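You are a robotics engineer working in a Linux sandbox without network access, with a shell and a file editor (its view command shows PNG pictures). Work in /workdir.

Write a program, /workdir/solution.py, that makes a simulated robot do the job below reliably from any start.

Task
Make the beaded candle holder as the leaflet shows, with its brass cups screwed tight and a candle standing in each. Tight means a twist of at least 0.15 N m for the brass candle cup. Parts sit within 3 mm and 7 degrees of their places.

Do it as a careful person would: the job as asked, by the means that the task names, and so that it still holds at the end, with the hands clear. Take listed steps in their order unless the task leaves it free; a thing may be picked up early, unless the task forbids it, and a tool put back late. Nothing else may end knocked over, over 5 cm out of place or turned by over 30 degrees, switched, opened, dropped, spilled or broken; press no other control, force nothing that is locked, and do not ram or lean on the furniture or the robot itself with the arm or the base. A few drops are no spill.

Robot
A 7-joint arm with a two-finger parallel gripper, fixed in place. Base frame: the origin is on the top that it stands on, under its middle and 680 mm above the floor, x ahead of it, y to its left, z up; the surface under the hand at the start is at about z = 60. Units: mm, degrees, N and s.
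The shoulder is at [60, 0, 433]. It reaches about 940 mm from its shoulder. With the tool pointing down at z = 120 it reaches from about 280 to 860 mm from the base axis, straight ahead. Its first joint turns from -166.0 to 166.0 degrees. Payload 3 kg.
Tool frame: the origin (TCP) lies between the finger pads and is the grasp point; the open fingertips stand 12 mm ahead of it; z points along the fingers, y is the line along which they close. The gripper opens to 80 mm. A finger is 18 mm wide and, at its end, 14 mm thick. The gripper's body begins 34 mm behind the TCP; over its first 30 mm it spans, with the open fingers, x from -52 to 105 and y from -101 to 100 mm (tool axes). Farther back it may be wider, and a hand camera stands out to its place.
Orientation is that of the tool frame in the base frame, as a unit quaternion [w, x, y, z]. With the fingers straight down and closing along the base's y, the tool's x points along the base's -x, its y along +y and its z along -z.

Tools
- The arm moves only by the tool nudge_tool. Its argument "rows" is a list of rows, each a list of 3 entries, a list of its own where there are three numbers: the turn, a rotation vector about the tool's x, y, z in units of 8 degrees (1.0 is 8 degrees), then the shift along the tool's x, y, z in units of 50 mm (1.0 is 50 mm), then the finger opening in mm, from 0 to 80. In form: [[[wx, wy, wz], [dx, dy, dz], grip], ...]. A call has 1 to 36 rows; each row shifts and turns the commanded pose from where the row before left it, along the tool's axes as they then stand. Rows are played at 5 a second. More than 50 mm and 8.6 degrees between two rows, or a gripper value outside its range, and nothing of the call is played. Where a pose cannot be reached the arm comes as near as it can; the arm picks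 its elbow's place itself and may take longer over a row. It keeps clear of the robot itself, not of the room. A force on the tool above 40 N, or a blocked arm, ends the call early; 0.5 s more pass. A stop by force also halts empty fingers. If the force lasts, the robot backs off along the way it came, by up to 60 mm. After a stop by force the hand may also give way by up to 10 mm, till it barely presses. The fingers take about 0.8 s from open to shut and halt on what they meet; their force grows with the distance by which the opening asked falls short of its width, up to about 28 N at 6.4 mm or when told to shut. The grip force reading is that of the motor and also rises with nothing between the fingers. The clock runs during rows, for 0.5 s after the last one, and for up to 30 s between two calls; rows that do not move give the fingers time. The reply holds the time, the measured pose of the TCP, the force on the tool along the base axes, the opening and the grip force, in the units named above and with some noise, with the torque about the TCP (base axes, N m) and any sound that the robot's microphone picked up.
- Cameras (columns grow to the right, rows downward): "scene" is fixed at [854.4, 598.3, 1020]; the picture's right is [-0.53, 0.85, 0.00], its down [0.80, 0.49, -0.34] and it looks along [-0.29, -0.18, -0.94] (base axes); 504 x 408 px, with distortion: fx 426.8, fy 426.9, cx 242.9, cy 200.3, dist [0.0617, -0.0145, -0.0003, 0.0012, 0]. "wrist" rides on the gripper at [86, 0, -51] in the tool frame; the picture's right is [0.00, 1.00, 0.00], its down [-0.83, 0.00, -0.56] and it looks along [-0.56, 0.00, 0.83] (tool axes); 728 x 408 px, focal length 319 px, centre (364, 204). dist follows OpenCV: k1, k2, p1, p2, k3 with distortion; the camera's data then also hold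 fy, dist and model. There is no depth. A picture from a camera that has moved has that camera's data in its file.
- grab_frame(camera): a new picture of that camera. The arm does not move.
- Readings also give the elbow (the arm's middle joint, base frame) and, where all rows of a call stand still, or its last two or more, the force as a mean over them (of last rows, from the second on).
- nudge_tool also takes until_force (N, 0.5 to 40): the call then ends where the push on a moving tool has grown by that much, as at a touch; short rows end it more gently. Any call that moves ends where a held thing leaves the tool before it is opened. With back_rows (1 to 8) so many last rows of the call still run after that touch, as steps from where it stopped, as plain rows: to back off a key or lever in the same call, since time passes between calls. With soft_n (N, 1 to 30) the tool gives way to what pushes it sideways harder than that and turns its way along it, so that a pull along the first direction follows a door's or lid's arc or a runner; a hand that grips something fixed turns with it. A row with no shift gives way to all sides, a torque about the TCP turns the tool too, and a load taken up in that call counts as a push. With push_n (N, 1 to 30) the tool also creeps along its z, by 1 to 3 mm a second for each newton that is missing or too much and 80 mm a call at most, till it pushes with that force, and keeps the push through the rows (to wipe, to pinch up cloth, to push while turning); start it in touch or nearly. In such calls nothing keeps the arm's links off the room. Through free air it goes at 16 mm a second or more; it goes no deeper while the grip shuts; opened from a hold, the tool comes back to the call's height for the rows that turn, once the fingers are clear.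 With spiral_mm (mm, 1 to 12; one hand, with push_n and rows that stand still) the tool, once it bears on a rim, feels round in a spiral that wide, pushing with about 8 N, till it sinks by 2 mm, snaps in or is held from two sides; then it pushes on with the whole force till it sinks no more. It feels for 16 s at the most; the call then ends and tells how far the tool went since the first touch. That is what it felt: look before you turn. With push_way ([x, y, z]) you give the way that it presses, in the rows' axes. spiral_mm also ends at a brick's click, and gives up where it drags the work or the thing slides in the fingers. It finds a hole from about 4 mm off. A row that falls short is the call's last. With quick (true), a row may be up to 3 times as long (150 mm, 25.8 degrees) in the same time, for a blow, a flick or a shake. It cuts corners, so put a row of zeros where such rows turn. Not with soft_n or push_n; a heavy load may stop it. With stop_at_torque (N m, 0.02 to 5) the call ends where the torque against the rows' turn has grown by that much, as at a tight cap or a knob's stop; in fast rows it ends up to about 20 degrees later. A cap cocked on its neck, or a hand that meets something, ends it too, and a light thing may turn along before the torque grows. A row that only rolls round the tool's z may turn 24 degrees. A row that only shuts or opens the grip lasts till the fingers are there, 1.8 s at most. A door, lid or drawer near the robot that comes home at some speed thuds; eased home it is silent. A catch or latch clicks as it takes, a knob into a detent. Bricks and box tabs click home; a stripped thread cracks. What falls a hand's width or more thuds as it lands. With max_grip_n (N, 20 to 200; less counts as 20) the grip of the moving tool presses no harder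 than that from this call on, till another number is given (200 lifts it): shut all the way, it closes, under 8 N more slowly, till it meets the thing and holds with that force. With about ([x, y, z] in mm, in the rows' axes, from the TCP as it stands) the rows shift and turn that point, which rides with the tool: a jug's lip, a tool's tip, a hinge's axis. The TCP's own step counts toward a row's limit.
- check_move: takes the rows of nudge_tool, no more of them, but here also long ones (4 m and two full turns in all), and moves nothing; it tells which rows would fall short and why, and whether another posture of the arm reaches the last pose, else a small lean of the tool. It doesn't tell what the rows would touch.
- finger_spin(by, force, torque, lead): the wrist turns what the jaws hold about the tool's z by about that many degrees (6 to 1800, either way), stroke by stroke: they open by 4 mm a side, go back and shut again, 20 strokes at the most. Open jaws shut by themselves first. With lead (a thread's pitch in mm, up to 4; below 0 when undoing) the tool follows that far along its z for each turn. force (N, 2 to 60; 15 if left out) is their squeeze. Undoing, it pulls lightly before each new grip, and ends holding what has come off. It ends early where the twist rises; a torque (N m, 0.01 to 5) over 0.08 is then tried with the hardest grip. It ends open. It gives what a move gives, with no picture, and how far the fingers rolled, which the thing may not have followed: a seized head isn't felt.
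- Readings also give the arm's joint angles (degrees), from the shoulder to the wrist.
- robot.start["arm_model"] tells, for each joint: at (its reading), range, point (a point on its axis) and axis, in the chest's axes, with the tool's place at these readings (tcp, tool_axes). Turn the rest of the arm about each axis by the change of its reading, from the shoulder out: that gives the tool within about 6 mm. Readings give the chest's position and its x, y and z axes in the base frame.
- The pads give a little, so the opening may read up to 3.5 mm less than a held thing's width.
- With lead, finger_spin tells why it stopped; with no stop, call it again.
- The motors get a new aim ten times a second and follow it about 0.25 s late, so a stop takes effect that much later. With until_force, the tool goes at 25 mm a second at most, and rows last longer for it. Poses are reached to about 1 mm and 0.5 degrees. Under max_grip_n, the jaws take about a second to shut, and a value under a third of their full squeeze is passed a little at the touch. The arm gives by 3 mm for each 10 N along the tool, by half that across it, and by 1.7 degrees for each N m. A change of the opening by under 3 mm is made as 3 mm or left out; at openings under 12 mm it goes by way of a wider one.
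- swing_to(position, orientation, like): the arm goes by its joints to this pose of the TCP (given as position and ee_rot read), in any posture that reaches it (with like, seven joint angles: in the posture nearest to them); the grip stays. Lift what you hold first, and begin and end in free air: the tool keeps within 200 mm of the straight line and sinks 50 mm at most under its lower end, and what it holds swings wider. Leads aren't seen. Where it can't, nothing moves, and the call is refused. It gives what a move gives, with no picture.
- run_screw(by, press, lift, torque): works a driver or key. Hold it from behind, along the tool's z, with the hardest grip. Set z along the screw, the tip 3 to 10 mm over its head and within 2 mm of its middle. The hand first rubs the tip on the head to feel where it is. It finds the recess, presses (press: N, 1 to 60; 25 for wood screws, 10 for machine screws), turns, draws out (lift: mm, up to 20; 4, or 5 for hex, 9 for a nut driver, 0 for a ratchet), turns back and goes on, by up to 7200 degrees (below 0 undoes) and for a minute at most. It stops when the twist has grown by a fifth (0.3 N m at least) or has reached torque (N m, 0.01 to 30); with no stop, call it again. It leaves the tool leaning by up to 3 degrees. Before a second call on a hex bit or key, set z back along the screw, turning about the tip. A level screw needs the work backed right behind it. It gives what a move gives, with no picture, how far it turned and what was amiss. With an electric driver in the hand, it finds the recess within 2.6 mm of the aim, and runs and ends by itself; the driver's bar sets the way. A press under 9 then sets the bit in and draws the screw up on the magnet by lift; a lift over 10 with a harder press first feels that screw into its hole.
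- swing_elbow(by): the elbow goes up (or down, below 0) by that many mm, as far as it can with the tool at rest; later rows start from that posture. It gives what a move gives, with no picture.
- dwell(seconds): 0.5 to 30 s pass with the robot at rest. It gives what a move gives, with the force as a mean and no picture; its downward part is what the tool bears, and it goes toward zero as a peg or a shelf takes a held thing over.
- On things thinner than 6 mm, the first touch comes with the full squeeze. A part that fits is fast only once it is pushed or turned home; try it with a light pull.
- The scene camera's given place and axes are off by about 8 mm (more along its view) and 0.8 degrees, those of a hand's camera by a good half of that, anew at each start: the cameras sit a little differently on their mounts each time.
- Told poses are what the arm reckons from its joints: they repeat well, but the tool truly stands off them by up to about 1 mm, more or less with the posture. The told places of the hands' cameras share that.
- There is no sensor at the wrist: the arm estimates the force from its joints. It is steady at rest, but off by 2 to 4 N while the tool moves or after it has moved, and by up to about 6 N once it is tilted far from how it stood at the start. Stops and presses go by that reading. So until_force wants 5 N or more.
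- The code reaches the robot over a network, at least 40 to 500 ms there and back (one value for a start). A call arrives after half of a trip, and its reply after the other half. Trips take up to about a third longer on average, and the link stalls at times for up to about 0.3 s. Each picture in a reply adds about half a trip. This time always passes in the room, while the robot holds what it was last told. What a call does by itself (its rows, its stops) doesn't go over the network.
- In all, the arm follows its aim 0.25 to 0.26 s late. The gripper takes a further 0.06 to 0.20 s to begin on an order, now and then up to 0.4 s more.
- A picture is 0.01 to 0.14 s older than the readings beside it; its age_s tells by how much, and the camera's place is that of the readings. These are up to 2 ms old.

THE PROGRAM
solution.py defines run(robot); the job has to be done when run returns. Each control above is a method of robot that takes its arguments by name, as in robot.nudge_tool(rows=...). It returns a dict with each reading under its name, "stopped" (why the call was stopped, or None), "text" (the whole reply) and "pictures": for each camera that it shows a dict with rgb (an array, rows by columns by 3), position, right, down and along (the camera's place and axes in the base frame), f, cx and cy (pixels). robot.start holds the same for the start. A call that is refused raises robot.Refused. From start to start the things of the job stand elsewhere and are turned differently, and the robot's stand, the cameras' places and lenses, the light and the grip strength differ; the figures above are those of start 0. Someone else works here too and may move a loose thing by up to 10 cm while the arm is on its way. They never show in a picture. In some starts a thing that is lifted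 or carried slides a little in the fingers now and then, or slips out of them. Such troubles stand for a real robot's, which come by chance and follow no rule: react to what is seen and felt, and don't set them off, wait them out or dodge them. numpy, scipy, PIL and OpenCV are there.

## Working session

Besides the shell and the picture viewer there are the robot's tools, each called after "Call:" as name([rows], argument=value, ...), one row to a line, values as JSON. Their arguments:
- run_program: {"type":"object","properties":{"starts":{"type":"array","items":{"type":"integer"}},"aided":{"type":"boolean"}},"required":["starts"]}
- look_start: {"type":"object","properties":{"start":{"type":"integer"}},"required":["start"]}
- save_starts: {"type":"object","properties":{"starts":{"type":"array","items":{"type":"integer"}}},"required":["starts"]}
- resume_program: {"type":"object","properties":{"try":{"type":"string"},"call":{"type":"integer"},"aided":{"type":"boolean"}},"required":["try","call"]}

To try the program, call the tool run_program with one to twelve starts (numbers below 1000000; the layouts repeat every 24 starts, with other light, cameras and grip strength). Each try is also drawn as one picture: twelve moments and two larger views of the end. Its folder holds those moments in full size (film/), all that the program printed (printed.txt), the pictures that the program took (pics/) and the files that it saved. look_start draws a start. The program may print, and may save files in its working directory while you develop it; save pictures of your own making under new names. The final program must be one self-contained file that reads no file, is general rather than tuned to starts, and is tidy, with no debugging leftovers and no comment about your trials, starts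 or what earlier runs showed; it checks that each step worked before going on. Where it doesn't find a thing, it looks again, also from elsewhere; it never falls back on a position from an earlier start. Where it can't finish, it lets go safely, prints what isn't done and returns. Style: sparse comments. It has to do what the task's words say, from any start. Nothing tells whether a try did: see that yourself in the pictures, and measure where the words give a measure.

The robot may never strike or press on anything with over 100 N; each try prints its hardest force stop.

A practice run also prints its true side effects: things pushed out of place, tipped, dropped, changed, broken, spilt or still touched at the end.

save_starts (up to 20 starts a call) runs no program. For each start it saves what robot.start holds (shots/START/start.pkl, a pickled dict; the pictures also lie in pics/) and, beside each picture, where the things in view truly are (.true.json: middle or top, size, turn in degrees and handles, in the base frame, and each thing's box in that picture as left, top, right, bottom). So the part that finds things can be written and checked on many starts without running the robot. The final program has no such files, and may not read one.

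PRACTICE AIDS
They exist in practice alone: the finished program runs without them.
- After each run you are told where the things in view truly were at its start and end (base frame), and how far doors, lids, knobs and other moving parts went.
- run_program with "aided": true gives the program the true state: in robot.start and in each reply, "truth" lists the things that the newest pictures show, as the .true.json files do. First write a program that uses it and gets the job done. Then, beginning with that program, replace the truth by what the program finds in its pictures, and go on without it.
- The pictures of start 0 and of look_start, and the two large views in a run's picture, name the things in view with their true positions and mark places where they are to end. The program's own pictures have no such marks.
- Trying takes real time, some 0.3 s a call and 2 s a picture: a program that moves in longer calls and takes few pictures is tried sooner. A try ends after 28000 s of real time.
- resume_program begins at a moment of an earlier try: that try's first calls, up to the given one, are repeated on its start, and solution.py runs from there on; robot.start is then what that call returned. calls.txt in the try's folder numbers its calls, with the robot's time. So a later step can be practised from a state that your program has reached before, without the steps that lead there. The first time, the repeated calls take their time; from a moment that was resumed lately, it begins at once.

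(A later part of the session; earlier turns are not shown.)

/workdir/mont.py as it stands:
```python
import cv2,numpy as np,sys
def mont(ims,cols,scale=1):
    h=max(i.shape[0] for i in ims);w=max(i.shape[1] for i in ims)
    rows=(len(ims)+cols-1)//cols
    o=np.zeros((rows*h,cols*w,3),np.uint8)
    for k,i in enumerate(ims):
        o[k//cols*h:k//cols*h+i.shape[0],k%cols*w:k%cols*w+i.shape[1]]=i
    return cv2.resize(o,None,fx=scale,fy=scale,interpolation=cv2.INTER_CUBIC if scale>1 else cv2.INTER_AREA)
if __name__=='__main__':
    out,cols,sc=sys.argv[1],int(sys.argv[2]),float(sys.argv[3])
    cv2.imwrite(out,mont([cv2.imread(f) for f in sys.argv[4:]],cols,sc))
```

View /workdir/v/a.png

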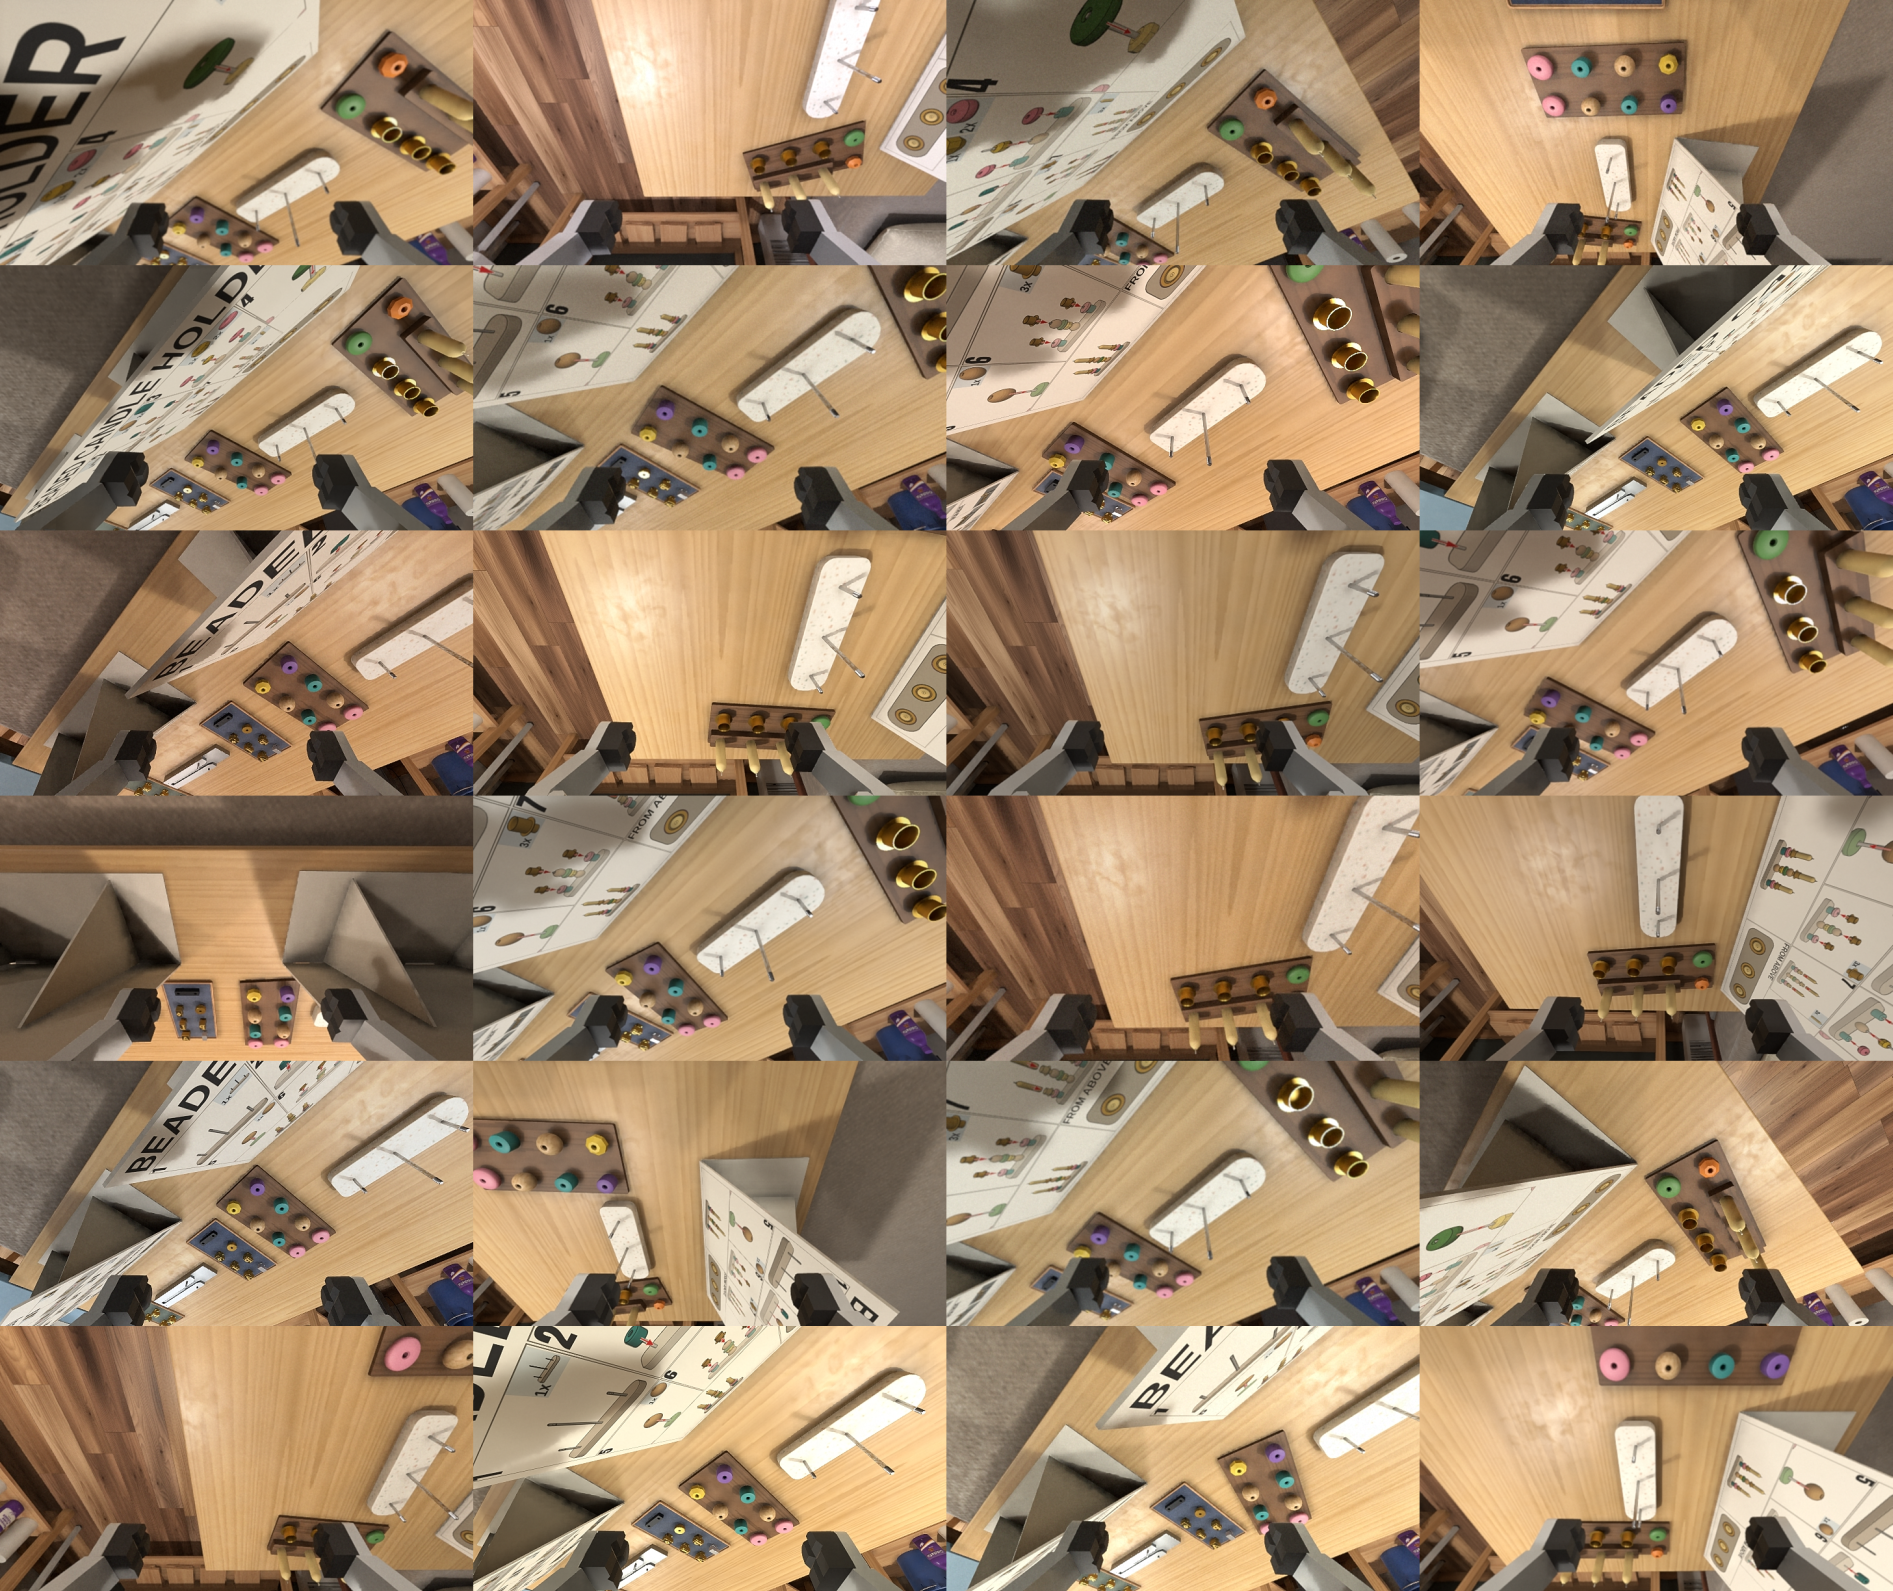

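```bash
cd /workdir; python3 -c "
import json,pickle,numpy as np
seen=set()
for i in range(24):
    th={}
    for n in ['scene','wrist']:
        for t in json.load(open(f'shots/{i}/pics/000_{n}.true.json'))['things']:
            th[(t['name'],tuple(t['centre']))]=t
            if t['name'] not in seen: seen.add(t['name']); print('   NEW',t)
    print(i,' '.join('%s%d,%d(%d)'%(t['name'].split()[0][:2]+t['name'].split()[-1][:2],*t['centre'][:2],np.hypot(t['centre'][0]-60,t['centre'][1])) for t in sorted(th.values(),key=lambda t:t['name'])))
"
```

```text
   NEW {'name': 'teal drum bead', 'centre': [705.0, 233.0, 80.0], 'size': [30.0, 29.0, 24.0], 'yaw': 138.0, 'tilt': 0, 'foot_top_z': [68.0, 92.0], 'box': [136, 194, 151, 208]}
   NEW {'name': 'pink saucer bead', 'centre': [855.0, 291.0, 76.0], 'size': [41.0, 39.0, 16.0], 'yaw': 138.0, 'tilt': 0, 'foot_top_z': [68.0, 84.0], 'box': [114, 261, 134, 280]}
   NEW {'name': 'wooden ball bead', 'centre': [753.0, 286.0, 83.0], 'size': [34.0, 32.0, 30.0], 'yaw': 138.0, 'tilt': 0, 'foot_top_z': [68.0, 98.0], 'box': [142, 222, 157, 238]}
   NEW {'name': 'yellow faceted bead', 'centre': [710.0, 131.0, 79.0], 'size': [32.0, 30.0, 22.0], 'yaw': 138.0, 'tilt': 0, 'foot_top_z': [68.0, 90.0], 'box': [99, 175, 114, 189]}
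   NEW {'name': 'green saucer bead', 'centre': [395.0, 441.0, 76.0], 'size': [41.0, 39.0, 16.0], 'yaw': 150.0, 'tilt': 0, 'foot_top_z': [68.0, 84.0], 'box': [279, 133, 296, 150]}
   NEW {'name': 'beeswax candle', 'centre': [442.0, 664.0, 111.0], 'size': [22.0, 22.0, 86.0], 'yaw': 150.0, 'tilt': 0, 'foot_top_z': [68.0, 154.0], 'box': [358, 187, 375, 206]}
   NEW {'name': 'brass candle cup', 'centre': [504.0, 628.0, 85.0], 'size': [38.0, 38.0, 33.0], 'yaw': 60.0, 'tilt': 0, 'foot_top_z': [68.0, 101.0], 'box': [327, 207, 344, 223]}
   NEW {'name': 'candle holder leaflet', 'centre': [398.0, 163.0, 193.0], 'size': [420.0, 193.0, 265.0], 'yaw': 135.0, 'tilt': 0, 'foot_top_z': [60.0, 325.0], 'box': [66, -13, 281, 144]}
   NEW {'name': 'orange faceted bead', 'centre': [333.0, 478.0, 79.0], 'size': [32.0, 30.0, 22.0], 'yaw': 150.0, 'tilt': 0, 'foot_top_z': [68.0, 90.0], 'box': [307, 122, 320, 135]}
0 beca442,664(766) beca406,602(694) beca369,540(622) brcu504,628(769) brcu468,566(697) brcu432,504(626) cale398,163(375) grbe395,441(553) orbe333,478(550) pibe855,291(846) pibe802,339(815) tebe705,233(685) tebe807,237(783) wobe753,286(749) wobe758,184(721) yebe710,131(663)
   NEW {'name': 'terrazzo candle base', 'centre': [545.0, 230.0, 64.0], 'size': [230.0, 66.0, 128.0], 'yaw': 0.0, 'tilt': 0, 'foot_top_z': [0.0, 128.0], 'box': [249, 180, 342, 268]}
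   NEW {'name': 'bead board', 'centre': [292.0, 166.0, 7.0], 'size': [132.0, 272.0, 14.0], 'yaw': -7.0, 'tilt': 0, 'foot_top_z': [0.0, 14.0], 'box': [133, 165, 266, 222]}
1 bebo292,166(285) beca854,145(807) beca831,213(799) beca807,281(798) brcu786,122(736) brcu763,190(728) brcu739,258(726) grbe715,326(731) pibe243,63(193) pibe315,55(260) tebe332,198(336) tebe252,135(234) teba545,230(536) wobe323,126(291) wobe260,206(287) yebe269,278(347)
2 beca469,672(786) beca426,615(715) beca383,557(643) brcu527,629(783) brcu484,571(711) brcu440,514(639) cale334,241(364) grbe397,456(567) orbe340,499(572) pibe892,253(869) pibe847,309(845) tebe735,217(709) tebe837,207(804) wobe791,263(776) wobe781,162(738) yebe726,116(676)
   NEW {'name': 'purple drum bead', 'centre': [386.0, 401.0, 20.0], 'size': [30.0, 29.0, 24.0], 'yaw': 2.0, 'tilt': 0, 'foot_top_z': [8.0, 32.0], 'box': [247, 139, 258, 152]}
3 bebo354,292(414) beca849,77(792) beca861,148(814) beca874,219(842) brcu778,89(723) brcu790,160(747) brcu803,231(778) grbe815,302(813) pibe322,183(319) pibe394,186(382) pube386,401(516) tebe389,330(465) tebe319,255(363) wobe391,258(419) wobe317,327(415) yebe314,399(472)
4 beca462,640(755) beca419,582(683) beca377,524(612) brcu520,597(753) brcu477,539(681) brcu434,481(609) cale389,170(370) grbe391,423(537) orbe334,466(540) pibe839,286(829) pibe781,330(792) tebe695,214(670) tebe796,229(770) wobe738,272(730) wobe753,171(713) yebe710,113(659)
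5 beca511,634(778) beca460,583(707) beca409,532(636) brcu562,584(770) brcu511,533(698) brcu461,481(626) cale389,170(370) grbe410,430(554) pibe838,277(825) pibe778,318(785) pube655,140(611) tebe696,199(666) tebe797,218(768) wobe737,258(724) wobe756,158(713) yebe715,99(662)
6 beca493,663(791) beca437,617(723) beca381,572(655) brcu538,607(772) brcu482,561(702) brcu426,516(632) cale352,242(379) grbe370,471(563) pibe866,217(834) pibe816,269(802) tebe712,169(673) tebe814,167(772) teba583,364(637) wobe764,219(737) wobe762,117(711) yebe710,67(653)
7 beca452,654(762) beca406,599(691) beca359,544(620) brcu507,607(753) brcu461,552(682) brcu414,497(610) cale398,180(382) grbe368,442(538) pibe860,298(853) pibe810,350(827) pube655,200(627) tebe707,250(693) tebe808,248(788) wobe758,300(759) wobe757,198(724) yebe705,148(661)
8 beca447,621(731) beca402,565(660) beca357,509(589) brcu503,576(726) brcu458,520(654) brcu413,464(583) cale389,170(370) grbe367,408(510) pibe838,264(821) pibe782,309(785) pube646,141(602) tebe692,197(661) tebe793,208(761) wobe737,253(722) wobe748,151(704) yebe702,95(648)
   NEW {'name': 'candle board', 'centre': [789.0, 181.0, 12.0], 'size': [132.0, 272.0, 24.0], 'yaw': -4.0, 'tilt': 0, 'foot_top_z': [0.0, 24.0], 'box': [235, 241, 353, 334]}
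   NEW {'name': 'brass p letter', 'centre': [153.0, 196.0, 14.0], 'size': [16.0, 24.0, 21.0], 'yaw': 0.0, 'tilt': 0, 'foot_top_z': [4.0, 25.0], 'box': [188, 90, 198, 100]}
9 bebo322,239(354) beca817,71(760) beca822,143(775) beca828,215(797) brcu745,77(689) brcu750,148(705) brcu756,220(729) brle153,196(216) cabo789,181(751) grbe762,292(760) pube374,341(463) tebe363,270(405) teba545,230(536) wobe352,198(352) wobe292,280(363) yebe302,352(427)
10 bebo339,146(314) beca898,42(839) beca883,112(830) beca869,183(829) brcu827,27(767) brcu813,98(759) brcu798,168(756) grbe784,239(762) pibe371,37(313) pube378,253(406) tebe376,181(364) tebe302,111(266) teba595,180(564) wobe374,109(332) wobe304,183(305) yebe306,255(354)
11 beca528,653(803) beca468,613(736) beca409,573(670) brcu568,594(781) brcu509,553(712) brcu449,513(643) cale332,279(389) grbe389,473(576) pibe849,237(823) pibe793,282(785) tebe702,170(664) tebe804,181(765) teba583,364(637) wobe748,226(724) wobe758,125(709) yebe713,69(656)
12 beca776,107(723) beca704,98(651) beca633,89(579) brcu785,35(725) brcu713,26(653) brcu642,18(582) cale410,-158(384) grbe570,9(510) pibe799,-408(844) pibe794,-336(807) pube579,-351(626) tebe650,-346(683) tebe727,-413(784) wobe722,-341(744) wobe656,-418(727) yebe584,-423(673)
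13 beca491,670(796) beca440,619(726) beca389,568(656) brcu542,619(784) brcu491,568(713) brcu440,517(641) cale397,173(378) grbe389,466(570) pibe884,233(856) pibe847,295(840) tebe723,222(699) tebe822,196(786) teba583,364(637) wobe785,258(769) wobe760,160(718) yebe698,123(649)
14 bebo381,90(333) beca891,-34(831) beca875,36(815) beca859,107(806) brcu820,-50(761) brcu805,21(745) brcu789,91(734) cabo832,64(774) grbe773,161(730) orbe843,177(802) pube426,194(414) tebe420,122(380) tebe342,57(287) teba595,180(564) wobe348,129(315) yebe355,200(356)
15 beca815,115(763) beca808,187(771) beca801,259(784) brcu744,108(692) brcu737,180(700) brcu730,252(715) grbe723,323(737) pibe265,127(241) pibe337,122(302) pube354,337(447) tebe348,265(391) tebe271,199(290) teba545,230(536) wobe342,193(341) wobe276,271(346) yebe282,343(408)
16 beca511,642(784) beca457,595(715) beca402,548(645) brcu558,587(769) brcu504,540(699) brcu449,493(627) cale395,184(382) grbe395,446(557) pibe856,236(830) pibe802,284(794) pube659,121(611) tebe707,175(670) tebe808,182(769) wobe754,229(730) wobe761,128(712) yebe713,74(657)
   NEW {'name': 'black stop bar', 'centre': [178.0, 264.0, 9.0], 'size': [14.0, 54.0, 10.0], 'yaw': 90.0, 'tilt': 0, 'foot_top_z': [4.0, 14.0], 'box': [20, 254, 43, 275]}
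   NEW {'name': 'brass thumb nut', 'centre': [203.0, 206.0, 12.0], 'size': [25.0, 24.0, 15.0], 'yaw': -90.0, 'tilt': 0, 'foot_top_z': [4.0, 19.0], 'box': [49, 269, 61, 280]}
17 beca882,5(822) beca868,76(811) beca854,146(807) blba178,264(289) brcu812,-9(752) brcu798,61(740) brcu783,132(734) brnu203,206(250) grbe769,203(737) pibe350,-34(291) pibe422,-36(363) tebe428,108(383) tebe353,38(295) wobe425,36(366) wobe356,110(315) yebe358,182(349)
18 beca447,623(733) beca401,568(662) beca354,513(591) brcu502,576(726) brcu456,521(654) brcu409,466(582) cale389,170(370) grbe362,412(510) pibe847,283(836) pibe794,332(805) tebe696,227(675) tebe798,230(773) teba583,364(637) wobe745,279(739) wobe749,178(711) yebe700,125(652)
19 beca491,611(747) beca430,573(682) beca368,535(617) brcu529,550(722) brcu467,512(654) brcu406,474(586) cabo418,524(634) grbe345,436(520) orbe307,498(555) pibe866,220(835) pibe830,282(820) tebe706,209(678) tebe804,184(766) wobe768,246(749) wobe742,147(697) yebe680,111(629)
   NEW {'name': 'blank type spacer', 'centre': [203.0, 90.0, 14.0], 'size': [12.0, 24.0, 19.0], 'yaw': 0.0, 'tilt': 0, 'foot_top_z': [4.0, 23.0], 'box': [97, 151, 106, 162]}
20 bebo360,194(357) beca837,-25(777) beca847,46(788) beca857,117(805) blsp203,90(168) brcu766,-16(706) brcu776,56(718) brcu785,127(736) grbe795,198(761) pibe324,85(277) pibe396,86(346) tebe396,230(407) tebe324,157(307) wobe396,158(371) wobe324,229(349) yebe323,301(399)
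21 beca456,641(753) beca399,597(686) beca342,553(620) brcu500,584(731) brcu443,540(662) brcu386,496(593) cale389,170(370) grbe329,452(525) pibe878,260(858) pibe829,313(830) pube670,167(632) tebe723,216(697) tebe825,211(793) wobe776,265(763) wobe772,163(730) yebe718,114(667)
22 beca452,679(784) beca411,620(712) beca371,561(641) brcu512,639(782) brcu471,579(710) brcu430,520(638) cale396,172(377) grbe389,461(566) pibe896,242(870) pibe859,304(854) pube673,196(643) tebe735,232(713) tebe833,206(799) wobe797,268(784) wobe771,170(731) yebe709,134(662)
23 bebo256,367(416) beca739,99(686) beca741,171(702) beca742,243(723) brcu667,101(615) brcu669,173(633) brcu670,245(657) grbe672,317(689) pibe220,260(305) pibe292,259(347) pube293,475(529) tebe293,403(465) tebe220,332(368) wobe292,331(404) wobe221,404(434) yebe221,476(502)
```

Call:
look_start(start=15)

```text
clock: 0.0
position: [508.4, 234.2, 289.1]
ee_rot: [0.0, 0.0, 1.0, 0.0]
contact_force: [0.0, 0.0, 0.0]
torque: [0.0, 0.0, 0.0]
width: 80.1
gripper_force: 0.1
joint angles: [28.0, 5.1, -0.4, 135.5, 0.1, 39.4, 27.6]
elbow: [157.9, 51.1, 739.9]
chest position: [0.0, 0.0, 433.0]
chest axes: [[1.0, -0.0002, 0.0], [0.0002, 1.0, 0.0], [0.0, 0.0, 1.0]]
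pictures: runs/003_start15/pics/000_scene.png, runs/003_start15/pics/000_wrist.png
```

```bash
cd /workdir; python3 mont.py v/c.png 1 2.5 runs/003_start15/pics/000_scene.png; ls runs/003_start15/*
```

```text
000_scene.json
000_scene.png
000_wrist.json
000_wrist.png
```

View /workdir/v/c.png

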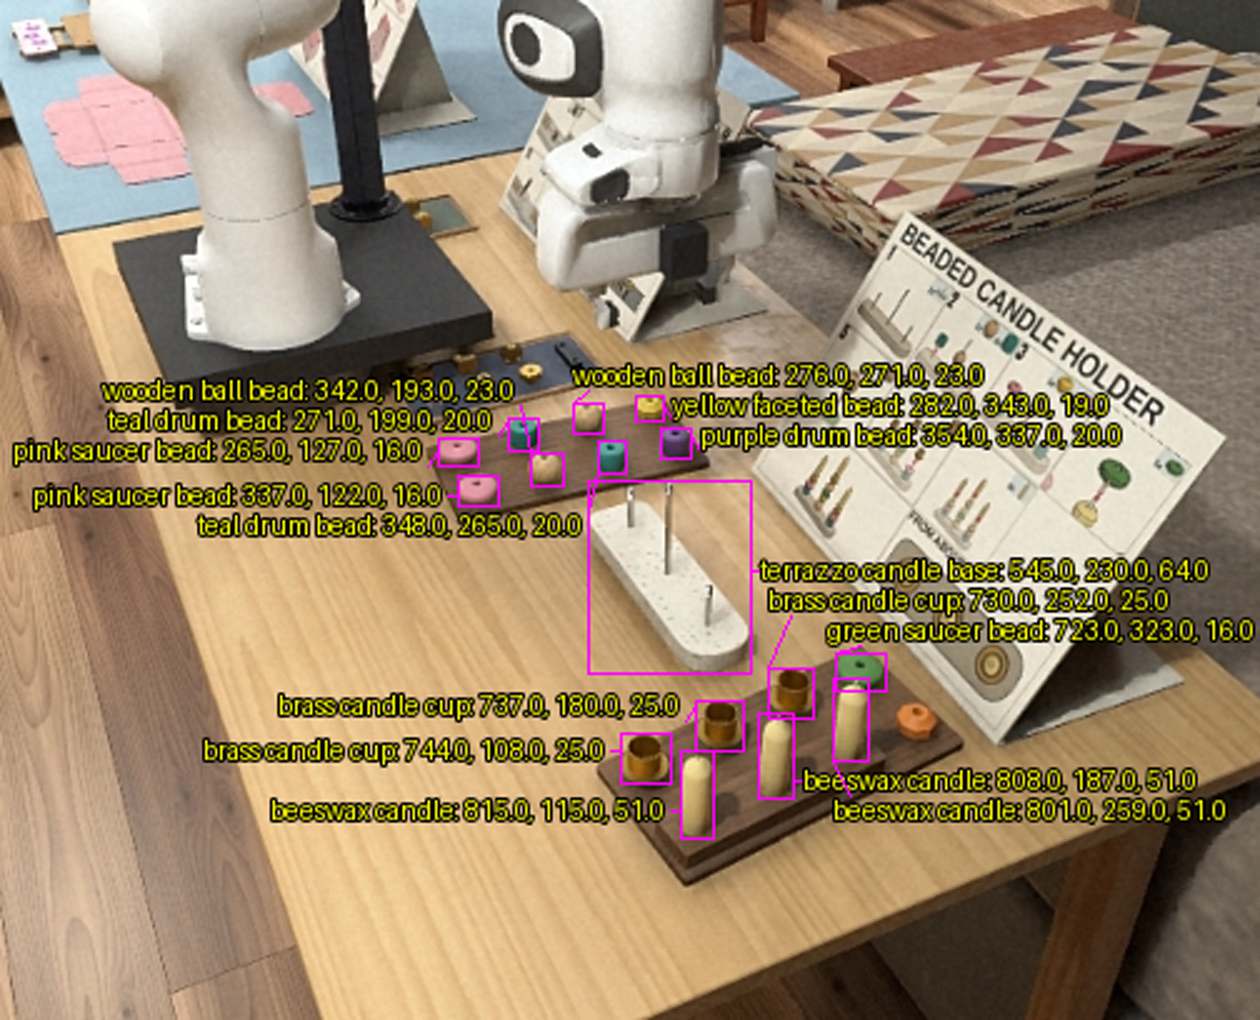

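```bash
cd /workdir; mkdir -p dev; cat > dev/lib0.py <<'E'
import time, pickle
import numpy as np, cv2
from scipy.spatial.transform import Rotation as Rot
np.set_printoptions(precision=2,suppress=True,linewidth=200)
def q2R(q): return Rot.from_quat([q[1],q[2],q[3],q[0]]).as_matrix()
def R2q(R):
    q=Rot.from_matrix(R).as_quat(); return [q[3],q[0],q[1],q[2]]
def Rz(a): return Rot.from_euler('z',a,degrees=True).as_matrix()
def Ry(a): return Rot.from_euler('y',a,degrees=True).as_matrix()
def Rx(a): return Rot.from_euler('x',a,degrees=True).as_matrix()
DOWN=np.diag([-1.,1,-1])
def ori(yaw,tilt=0): return Rz(yaw)@Ry(-tilt)@DOWN
class Arm:
    def __init__(s,robot):
        s.r=robot; s.take(robot.start); s.grip=80 if s.w>78 else s.w; s.log=[]
    def take(s,o):
        s.o=o; s.p=np.array(o['position'],float); s.R=q2R(o['ee_rot']); s.w=o['width']; s.q=np.array(o['joint angles']); return o
    def rows(s,p,R,step=45,grip=None,p0=None,R0=None):
        p0=s.p if p0 is None else p0; R0=s.R if R0 is None else R0
        rv=Rot.from_matrix(R0.T@R).as_rotvec(degrees=True)
        n=max(1,int(np.ceil(max(np.linalg.norm(p-p0)/step,np.linalg.norm(rv)/8))))
        out=[];Rc=R0
        for i in range(n):
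            out.append([list(map(float,rv/n/8)),list(map(float,Rc.T@(p-p0)/n/50)),float(s.grip if grip is None else grip)])
            Rc=Rc@Rot.from_rotvec(rv/n,degrees=True).as_matrix()
        return out
    def go(s,p,R=None,step=45,grip=None,**k):
        R=s.R if R is None else R; p=np.array(p,float)
        if grip is not None: s.grip=grip
        rows=s.rows(p,R,step)
        for i in range(0,len(rows),36):
            t=time.time()
            o=s.take(s.r.nudge_tool(rows=rows[i:i+36],**k))
            print('go',p,'n',len(rows),'err',s.p-p,Rot.from_matrix(R.T@s.R).as_rotvec(degrees=True),'q',s.q,'F',o['contact_force'],'w',s.w,o['stopped'],list(o['pictures']),'t %.1f clk %.1f'%(time.time()-t,o['clock']))
            if o['stopped']: break
        return o
    def snap(s,name,cam='wrist'):
        t=time.time()
        o=s.r.grab_frame(camera=cam); pic=o['pictures'][cam]
        pickle.dump({'pic':dict(pic),'p':s.p,'R':s.R,'w':s.w,'truth':o.get('truth')},open(name+'.pkl','wb'))
        cv2.imwrite(name+'.png',np.asarray(pic['rgb'])[...,::-1]); print('snap',name,'%.1f'%(time.time()-t))
        return pic
CAMP=np.array([86,0,-51.]); CAMA=np.array([-.562,0,.827])
def view(target,dist,R):
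    return np.array(target)-dist*(R@CAMA)-R@CAMP
E
cat dev/lib0.py > solution.py; cat >> solution.py <<'E'
def run(robot):
    a=Arm(robot)
    print(robot.start.keys()); print(robot.start.get('truth'))
    o=a.go(a.p+[0,-60,60]); print(o['text']); print(o.keys())
    # leaflet
    R=ori(90,25)
    for i,(t,d) in enumerate([([595,470,130],330),([500,480,170],200),([690,480,170],200),([560,440,70],200)]):
        a.go(view(t,d,R),R); a.snap(f'leaf{i}')
    a.go([545,150,300],ori(0))
    a.go(view([545,230,60],230,ori(90)),ori(90)); a.snap('base0')
    a.go(view([545,230,60],230,ori(0)),ori(0)); a.snap('base1')
    a.go([600,180,300],ori(0))
    a.go(view([760,200,30],230,ori(0)),ori(0)); a.snap('cand0')
    a.go([500,180,300],ori(0))
    a.go(view([310,230,20],260,ori(30,-20)),ori(30,-20)); a.snap('bead0')
    a.snap('sc','scene')
E
```

```text
(no output)
```

Call:
run_program(starts=[15], aided=true)

```text
start 15: the program ran to its end; ended at 28 s after 21 calls; force stops 0; side effects: none; picture: runs/004_start15/film.png
truly, at the start (base frame, mm): teal drum bead middle [348.0, 265.0, 20.0], turned -5.0 degrees; pink saucer bead middle [265.0, 127.0, 16.0], turned -5.0 degrees; wooden ball bead middle [342.0, 193.0, 23.0], turned -5.0 degrees; yellow faceted bead middle [282.0, 343.0, 19.0], turned -5.0 degrees; green saucer bead middle [723.0, 323.0, 16.0], turned 6.0 degrees; wooden ball bead middle [276.0, 271.0, 23.0], turned -5.0 degrees; teal drum bead middle [271.0, 199.0, 20.0], turned -5.0 degrees; pink saucer bead middle [337.0, 122.0, 16.0], turned -5.0 degrees; beeswax candle middle [815.0, 115.0, 51.0], turned 6.0 degrees; beeswax candle middle [808.0, 187.0, 51.0], turned 6.0 degrees; beeswax candle middle [801.0, 259.0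, 51.0], turned 6.0 degrees; brass candle cup middle [744.0, 108.0, 25.0], turned -84.0 degrees; brass candle cup middle [737.0, 180.0, 25.0], turned -84.0 degrees; brass candle cup middle [730.0, 252.0, 25.0], turned -84.0 degrees; terrazzo candle base middle [545.0, 230.0, 64.0], turned 0.0 degrees; purple drum bead middle [354.0, 337.0, 20.0], turned -5.0 degrees
truly, at the end (base frame, mm): teal drum bead middle [348.0, 265.0, 20.0], turned -5.0 degrees; pink saucer bead middle [265.0, 127.0, 16.0], turned -5.0 degrees; wooden ball bead middle [342.0, 193.0, 23.0], turned -5.0 degrees; yellow faceted bead middle [282.0, 343.0, 19.0], turned -5.0 degrees; green saucer bead middle [723.0, 323.0, 16.0], turned 6.0 degrees; wooden ball bead middle [276.0, 271.0, 23.0], turned -5.0 degrees; teal drum bead middle [271.0, 199.0, 20.0], turned -5.0 degrees; pink saucer bead middle [337.0, 122.0, 16.0], turned -5.0 degrees; beeswax candle middle [815.0, 115.0, 51.0], turned 6.0 degrees; beeswax candle middle [808.0, 187.0, 51.0], turned 6.0 degrees; beeswax candle middle [801.0, 259.0, 51.0], turned 6.0 degrees; brass candle cup middle [744.0, 108.0, 25.0], turned -84.0 degrees; brass candle cup middle [737.0, 180.0, 25.0], turned -84.0 degrees; brass candle cup middle [730.0, 252.0, 25.0], turned -84.0 degrees; bead board middle [309.0, 232.0, 7.0], turned -5.0 degrees; purple drum bead middle [354.0, 337.0, 20.0], turned -5.0 degrees
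rque: [-0.13, 0.14, 0.06]
width: 80.1
gripper_force: 0.1
joint angles: [24.5, -5.1, -3.2, 137.8, -0.3, 47.3, 21.5]
elbow: [111.0, 17.8, 754.9]
joints allow a turn about the tool's z of: [90.0, -230.0]
chest position: [0.0, 0.0, 433.0]
chest axes: [[1.0, -0.0001, 0.0], [0.0001, 1.0, 0.0], [0.0, 0.0, 1.0]]
dict_keys(['stopped', 'text', 'clock', 'position', 'ee_rot', 'contact_force', 'torque', 'width', 'gripper_force', 'joint angles', 'elbow', "joints allow a turn about the tool's z of", 'chest position', 'chest axes', 'truth', 'pictures'])
go [595.   286.08 289.09] n 12 err [-0.3   0.32  0.01] [-0.25  0.09 -0.03] q [ 17.6  17.6   7.5 120.5  35.4  36.9 -93.3] F [-0.7, 0.4, -0.4] w 80.1 None [] t 1.2 clk 4.3
snap leaf0 0.6
go [500.   407.73 262.52] n 4 err [ 0.1   0.37 -0.52] [ 0.16  0.35 -0.04] q [ 28.1  18.8  14.  125.9  36.7  23.5 -81.5] F [-0.3, -0.3, 0.6] w 80.1 None [] t 0.6 clk 6.1
snap leaf1 0.8
go [690.   407.73 262.52] n 5 err [ 0.7  -1.03  0.38] [ 0.04 -0.08 -0.18] q [ 24.9  41.4   5.9  86.9  27.   42.4 -79.8] F [0.8, 0.8, -0.3] w 80.1 None [] t 0.7 clk 8.0
snap leaf2 0.5
go [560.   367.73 162.52] n 4 err [-0.7   1.37  0.08] [ 0.18 -0.5   0.04] q [ 20.9  34.9  15.4 117.3  41.5  19.1 -95.7] F [0.9, 0.5, -1.9] w 80.1 None [] t 0.7 clk 9.8
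snap leaf3 0.5
go [545. 150. 300.] n 12 err [0.1 0.9 1.1] [0.23 0.23 0.23] q [ 42.9   4.6 -25.6 134.5   2.8  41.6  15.6] F [-0.1, 0.7, -1.5] w 80.1 None [] t 1.3 clk 13.2
go [545.   186.74 199.21] n 12 err [ 0.8  -0.74  0.19] [ 0.32 -0.   -0.32] q [ 33.8  19.  -12.  133.5   8.1  27.9 -75. ] F [0.1, 0.4, 0.1] w 80.1 None [] t 1.4 clk 16.3
snap base0 0.5
go [501.74 230.   199.21] n 12 err [-0.74  1.   -0.81] [0.   0.   0.34] q [ 56.4  18.2 -26.7 137.3  17.9  27.5  15.3] F [-0.9, -0.2, -1.2] w 80.1 None [] t 1.3 clk 19.6
snap base1 0.6
go [600. 180. 300.] n 4 err [1.5 0.2 0.7] [-0.11  0.23 -0.34] q [ 49.3  15.8 -31.7 121.4  11.7  45.9   9.9] F [1.0, -0.9, -1.2] w 80.1 None [] t 0.7 clk 21.4
go [716.74 200.   169.21] n 4 err [-0.64 -1.3  -1.21] [0.34 0.   0.11] q [ 37.5  47.2 -23.9  93.   24.4  45.2   3. ] F [-0.2, 1.3, -1.3] w 80.1 None [] t 0.7 clk 23.1
snap cand0 0.5
go [500. 180. 300.] n 6 err [ 0.2  0.4 -0.1] [-0.34 -0.34  0.  ] q [ 58.6  -1.  -36.3 141.3  -0.7  39.1  22.8] F [-0.4, 0.4, -0.4] w 80.1 None [] t 0.8 clk 25.2
go [309.66 229.8  194.69] n 5 err [-0.66  0.1   2.01] [ 0.18  0.31 -0.1 ] q [ 65.7   3.9 -23.7 153.6   7.9  43.1   4.9] F [0.3, 0.3, -0.1] w 80.1 None [] t 0.9 clk 27.1
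snap bead0 0.6
snap sc 0.6
```

```bash
cd /workdir; ls -R runs/004_start15; head -50 runs/004_start15/printed.txt | cut -c1-600; cat runs/004_start15/calls.txt | cut -c1-200| head; cd runs/004_start15; python3 ../../mont.py ../../v/a.png 2 1.3 leaf?.png;  python3 ../../mont.py ../../v/b.png 2 1.3 base?.png cand0.png bead0.png
```

```text
runs/004_start15:
base0.pkl
base0.png
base1.pkl
base1.png
bead0.pkl
bead0.png
calls.txt
cand0.pkl
cand0.png
film
film.png
leaf0.pkl
leaf0.png
leaf1.pkl
leaf1.png
leaf2.pkl
leaf2.png
leaf3.pkl
leaf3.png
pics
printed.txt
sc.pkl
sc.png
solution.py

runs/004_start15/film:
00_0s.png
01_6s.png
02_6s.png
03_13s.png
04_13s.png
05_20s.png
06_20s.png
07_25s.png
08_25s.png
09_28s.png
10_28s.png
11_28s.png

runs/004_start15/pics:
000_scene.json
000_scene.png
000_wrist.json
000_wrist.png
003_wrist.json
003_wrist.png
006_wrist.json
006_wrist.png
008_wrist.json
008_wrist.png
010_wrist.json
010_wrist.png
014_wrist.json
014_wrist.png
017_wrist.json
017_wrist.png
020_wrist.json
020_wrist.png
024_wrist.json
024_wrist.png
025_scene.json
025_scene.png
dict_keys(['stopped', 'text', 'clock', 'position', 'ee_rot', 'contact_force', 'torque', 'width', 'gripper_force', 'joint angles', 'elbow', 'chest position', 'chest axes', 'truth', 'pictures', 'arm_model'])
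[{'name': 'teal drum bead', 'centre': [348.0, 265.0, 20.0], 'size': [30.0, 29.0, 24.0], 'yaw': -5.0, 'tilt': 0, 'foot_top_z': [8.0, 32.0]}, {'name': 'pink saucer bead', 'centre': [265.0, 127.0, 16.0], 'size': [41.0, 39.0, 16.0], 'yaw': -5.0, 'tilt': 0, 'foot_top_z': [8.0, 24.0]}, {'name': 'wooden ball bead', 'centre': [342.0, 193.0, 23.0], 'size': [34.0, 32.0, 30.0], 'yaw': -5.0, 'tilt': 0, 'foot_top_z': [8.0, 38.0]}, {'name': 'yellow faceted bead', 'centre': [282.0, 343.0, 19.0], 'size': [32.0, 30.0, 22.0], 'yaw': -5.0, 'tilt': 0, 'foot_top_z': [8.0, 30.0]}, {'name': 'green saucer bead', 'cen
go [508.4 174.2 349.1] n 2 err [-0.5  0.  -0.6] [-0.11  0.    0.11] q [ 24.5  -5.1  -3.2 137.8  -0.3  47.3  21.5] F [0.2, 1.2, 0.2] w 80.1 None [] t 0.5 clk 1.2
clock: 1.2
position: [507.9, 174.2, 348.5]
ee_rot: [0.0, 0.001, 1.0, 0.001]
contact_force: [0.2, 1.2, 0.2]
torque: [-0.13, 0.14, 0.06]
width: 80.1
gripper_force: 0.1
joint angles: [24.5, -5.1, -3.2, 137.8, -0.3, 47.3, 21.5]
elbow: [111.0, 17.8, 754.9]
joints allow a turn about the tool's z of: [90.0, -230.0]
chest position: [0.0, 0.0, 433.0]
chest axes: [[1.0, -0.0001, 0.0], [0.0001, 1.0, 0.0], [0.0, 0.0, 1.0]]
dict_keys(['stopped', 'text', 'clock', 'position', 'ee_rot', 'contact_force', 'torque', 'width', 'gripper_force', 'joint angles', 'elbow', "joints allow a turn about the tool's z of", 'chest position', 'chest axes', 'truth', 'pictures'])
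go [595.   286.08 289.09] n 12 err [-0.3   0.32  0.01] [-0.25  0.09 -0.03] q [ 17.6  17.6   7.5 120.5  35.4  36.9 -93.3] F [-0.7, 0.4, -0.4] w 80.1 None [] t 1.2 clk 4.3
snap leaf0 0.6
go [500.   407.73 262.52] n 4 err [ 0.1   0.37 -0.52] [ 0.16  0.35 -0.04] q [ 28.1  18.8  14.  125.9  36.7  23.5 -81.5] F [-0.3, -0.3, 0.6] w 80.1 None [] t 0.6 clk 6.1
snap leaf1 0.8
go [690.   407.73 262.52] n 5 err [ 0.7  -1.03  0.38] [ 0.04 -0.08 -0.18] q [ 24.9  41.4   5.9  86.9  27.   42.4 -79.8] F [0.8, 0.8, -0.3] w 80.1 None [] t 0.7 clk 8.0
snap leaf2 0.5
go [560.   367.73 162.52] n 4 err [-0.7   1.37  0.08] [ 0.18 -0.5   0.04] q [ 20.9  34.9  15.4 117.3  41.5  19.1 -95.7] F [0.9, 0.5, -1.9] w 80.1 None [] t 0.7 clk 9.8
snap leaf3 0.5
go [545. 150. 300.] n 12 err [0.1 0.9 1.1] [0.23 0.23 0.23] q [ 42.9   4.6 -25.6 134.5   2.8  41.6  15.6] F [-0.1, 0.7, -1.5] w 80.1 None [] t 1.3 clk 13.2
go [545.   186.74 199.21] n 12 err [ 0.8  -0.74  0.19] [ 0.32 -0.   -0.32] q [ 33.8  19.  -12.  133.5   8.1  27.9 -75. ] F [0.1, 0.4, 0.1] w 80.1 None [] t 1.4 clk 16.3
snap base0 0.5
go [501.74 230.   199.21] n 12 err [-0.74  1.   -0.81] [0.   0.   0.34] q [ 56.4  18.2 -26.7 137.3  17.9  27.5  15.3] F [-0.9, -0.2, -1.2] w 80.1 None [] t 1.3 clk 19.6
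snap base1 0.6
go [600. 180. 300.] n 4 err [1.5 0.2 0.7] [-0.11  0.23 -0.34] q [ 49.3  15.8 -31.7 121.4  11.7  45.9   9.9] F [1.0, -0.9, -1.2] w 80.1 None [] t 0.7 clk 21.4
go [716.74 200.   169.21] n 4 err [-0.64 -1.3  -1.21] [0.34 0.   0.11] q [ 37.5  47.2 -23.9  93.   24.4  45.2   3. ] F [-0.2, 1.3, -1.3] w 80.1 None [] t 0.7 clk 23.1
snap cand0 0.5
go [500. 180. 300.] n 6 err [ 0.2  0.4 -0.1] [-0.34 -0.34  0.  ] q [ 58.6  -1.  -36.3 141.3  -0.7  39.1  22.8] F [-0.4, 0.4, -0.4] w 80.1 None [] t 0.8 clk 25.2
go [309.66 229.8  194.69] n 5 err [-0.66  0.1   2.01] [ 0.18  0.31 -0.1 ] q [ 65.7   3.9 -23.7 153.6   7.9  43.1   4.9] F [0.3, 0.3, -0.1] w 80.1 None [] t 0.9 clk 27.1
snap bead0 0.6
snap sc 0.6
1 1.2 s nudge_tool
2 4.3 s nudge_tool
3 4.5 s grab_frame
4 6.1 s nudge_tool
5 6.2 s grab_frame
6 8.0 s nudge_tool
7 8.2 s grab_frame
8 9.8 s nudge_tool
9 10.0 s grab_frame
10 13.2 s nudge_tool
```

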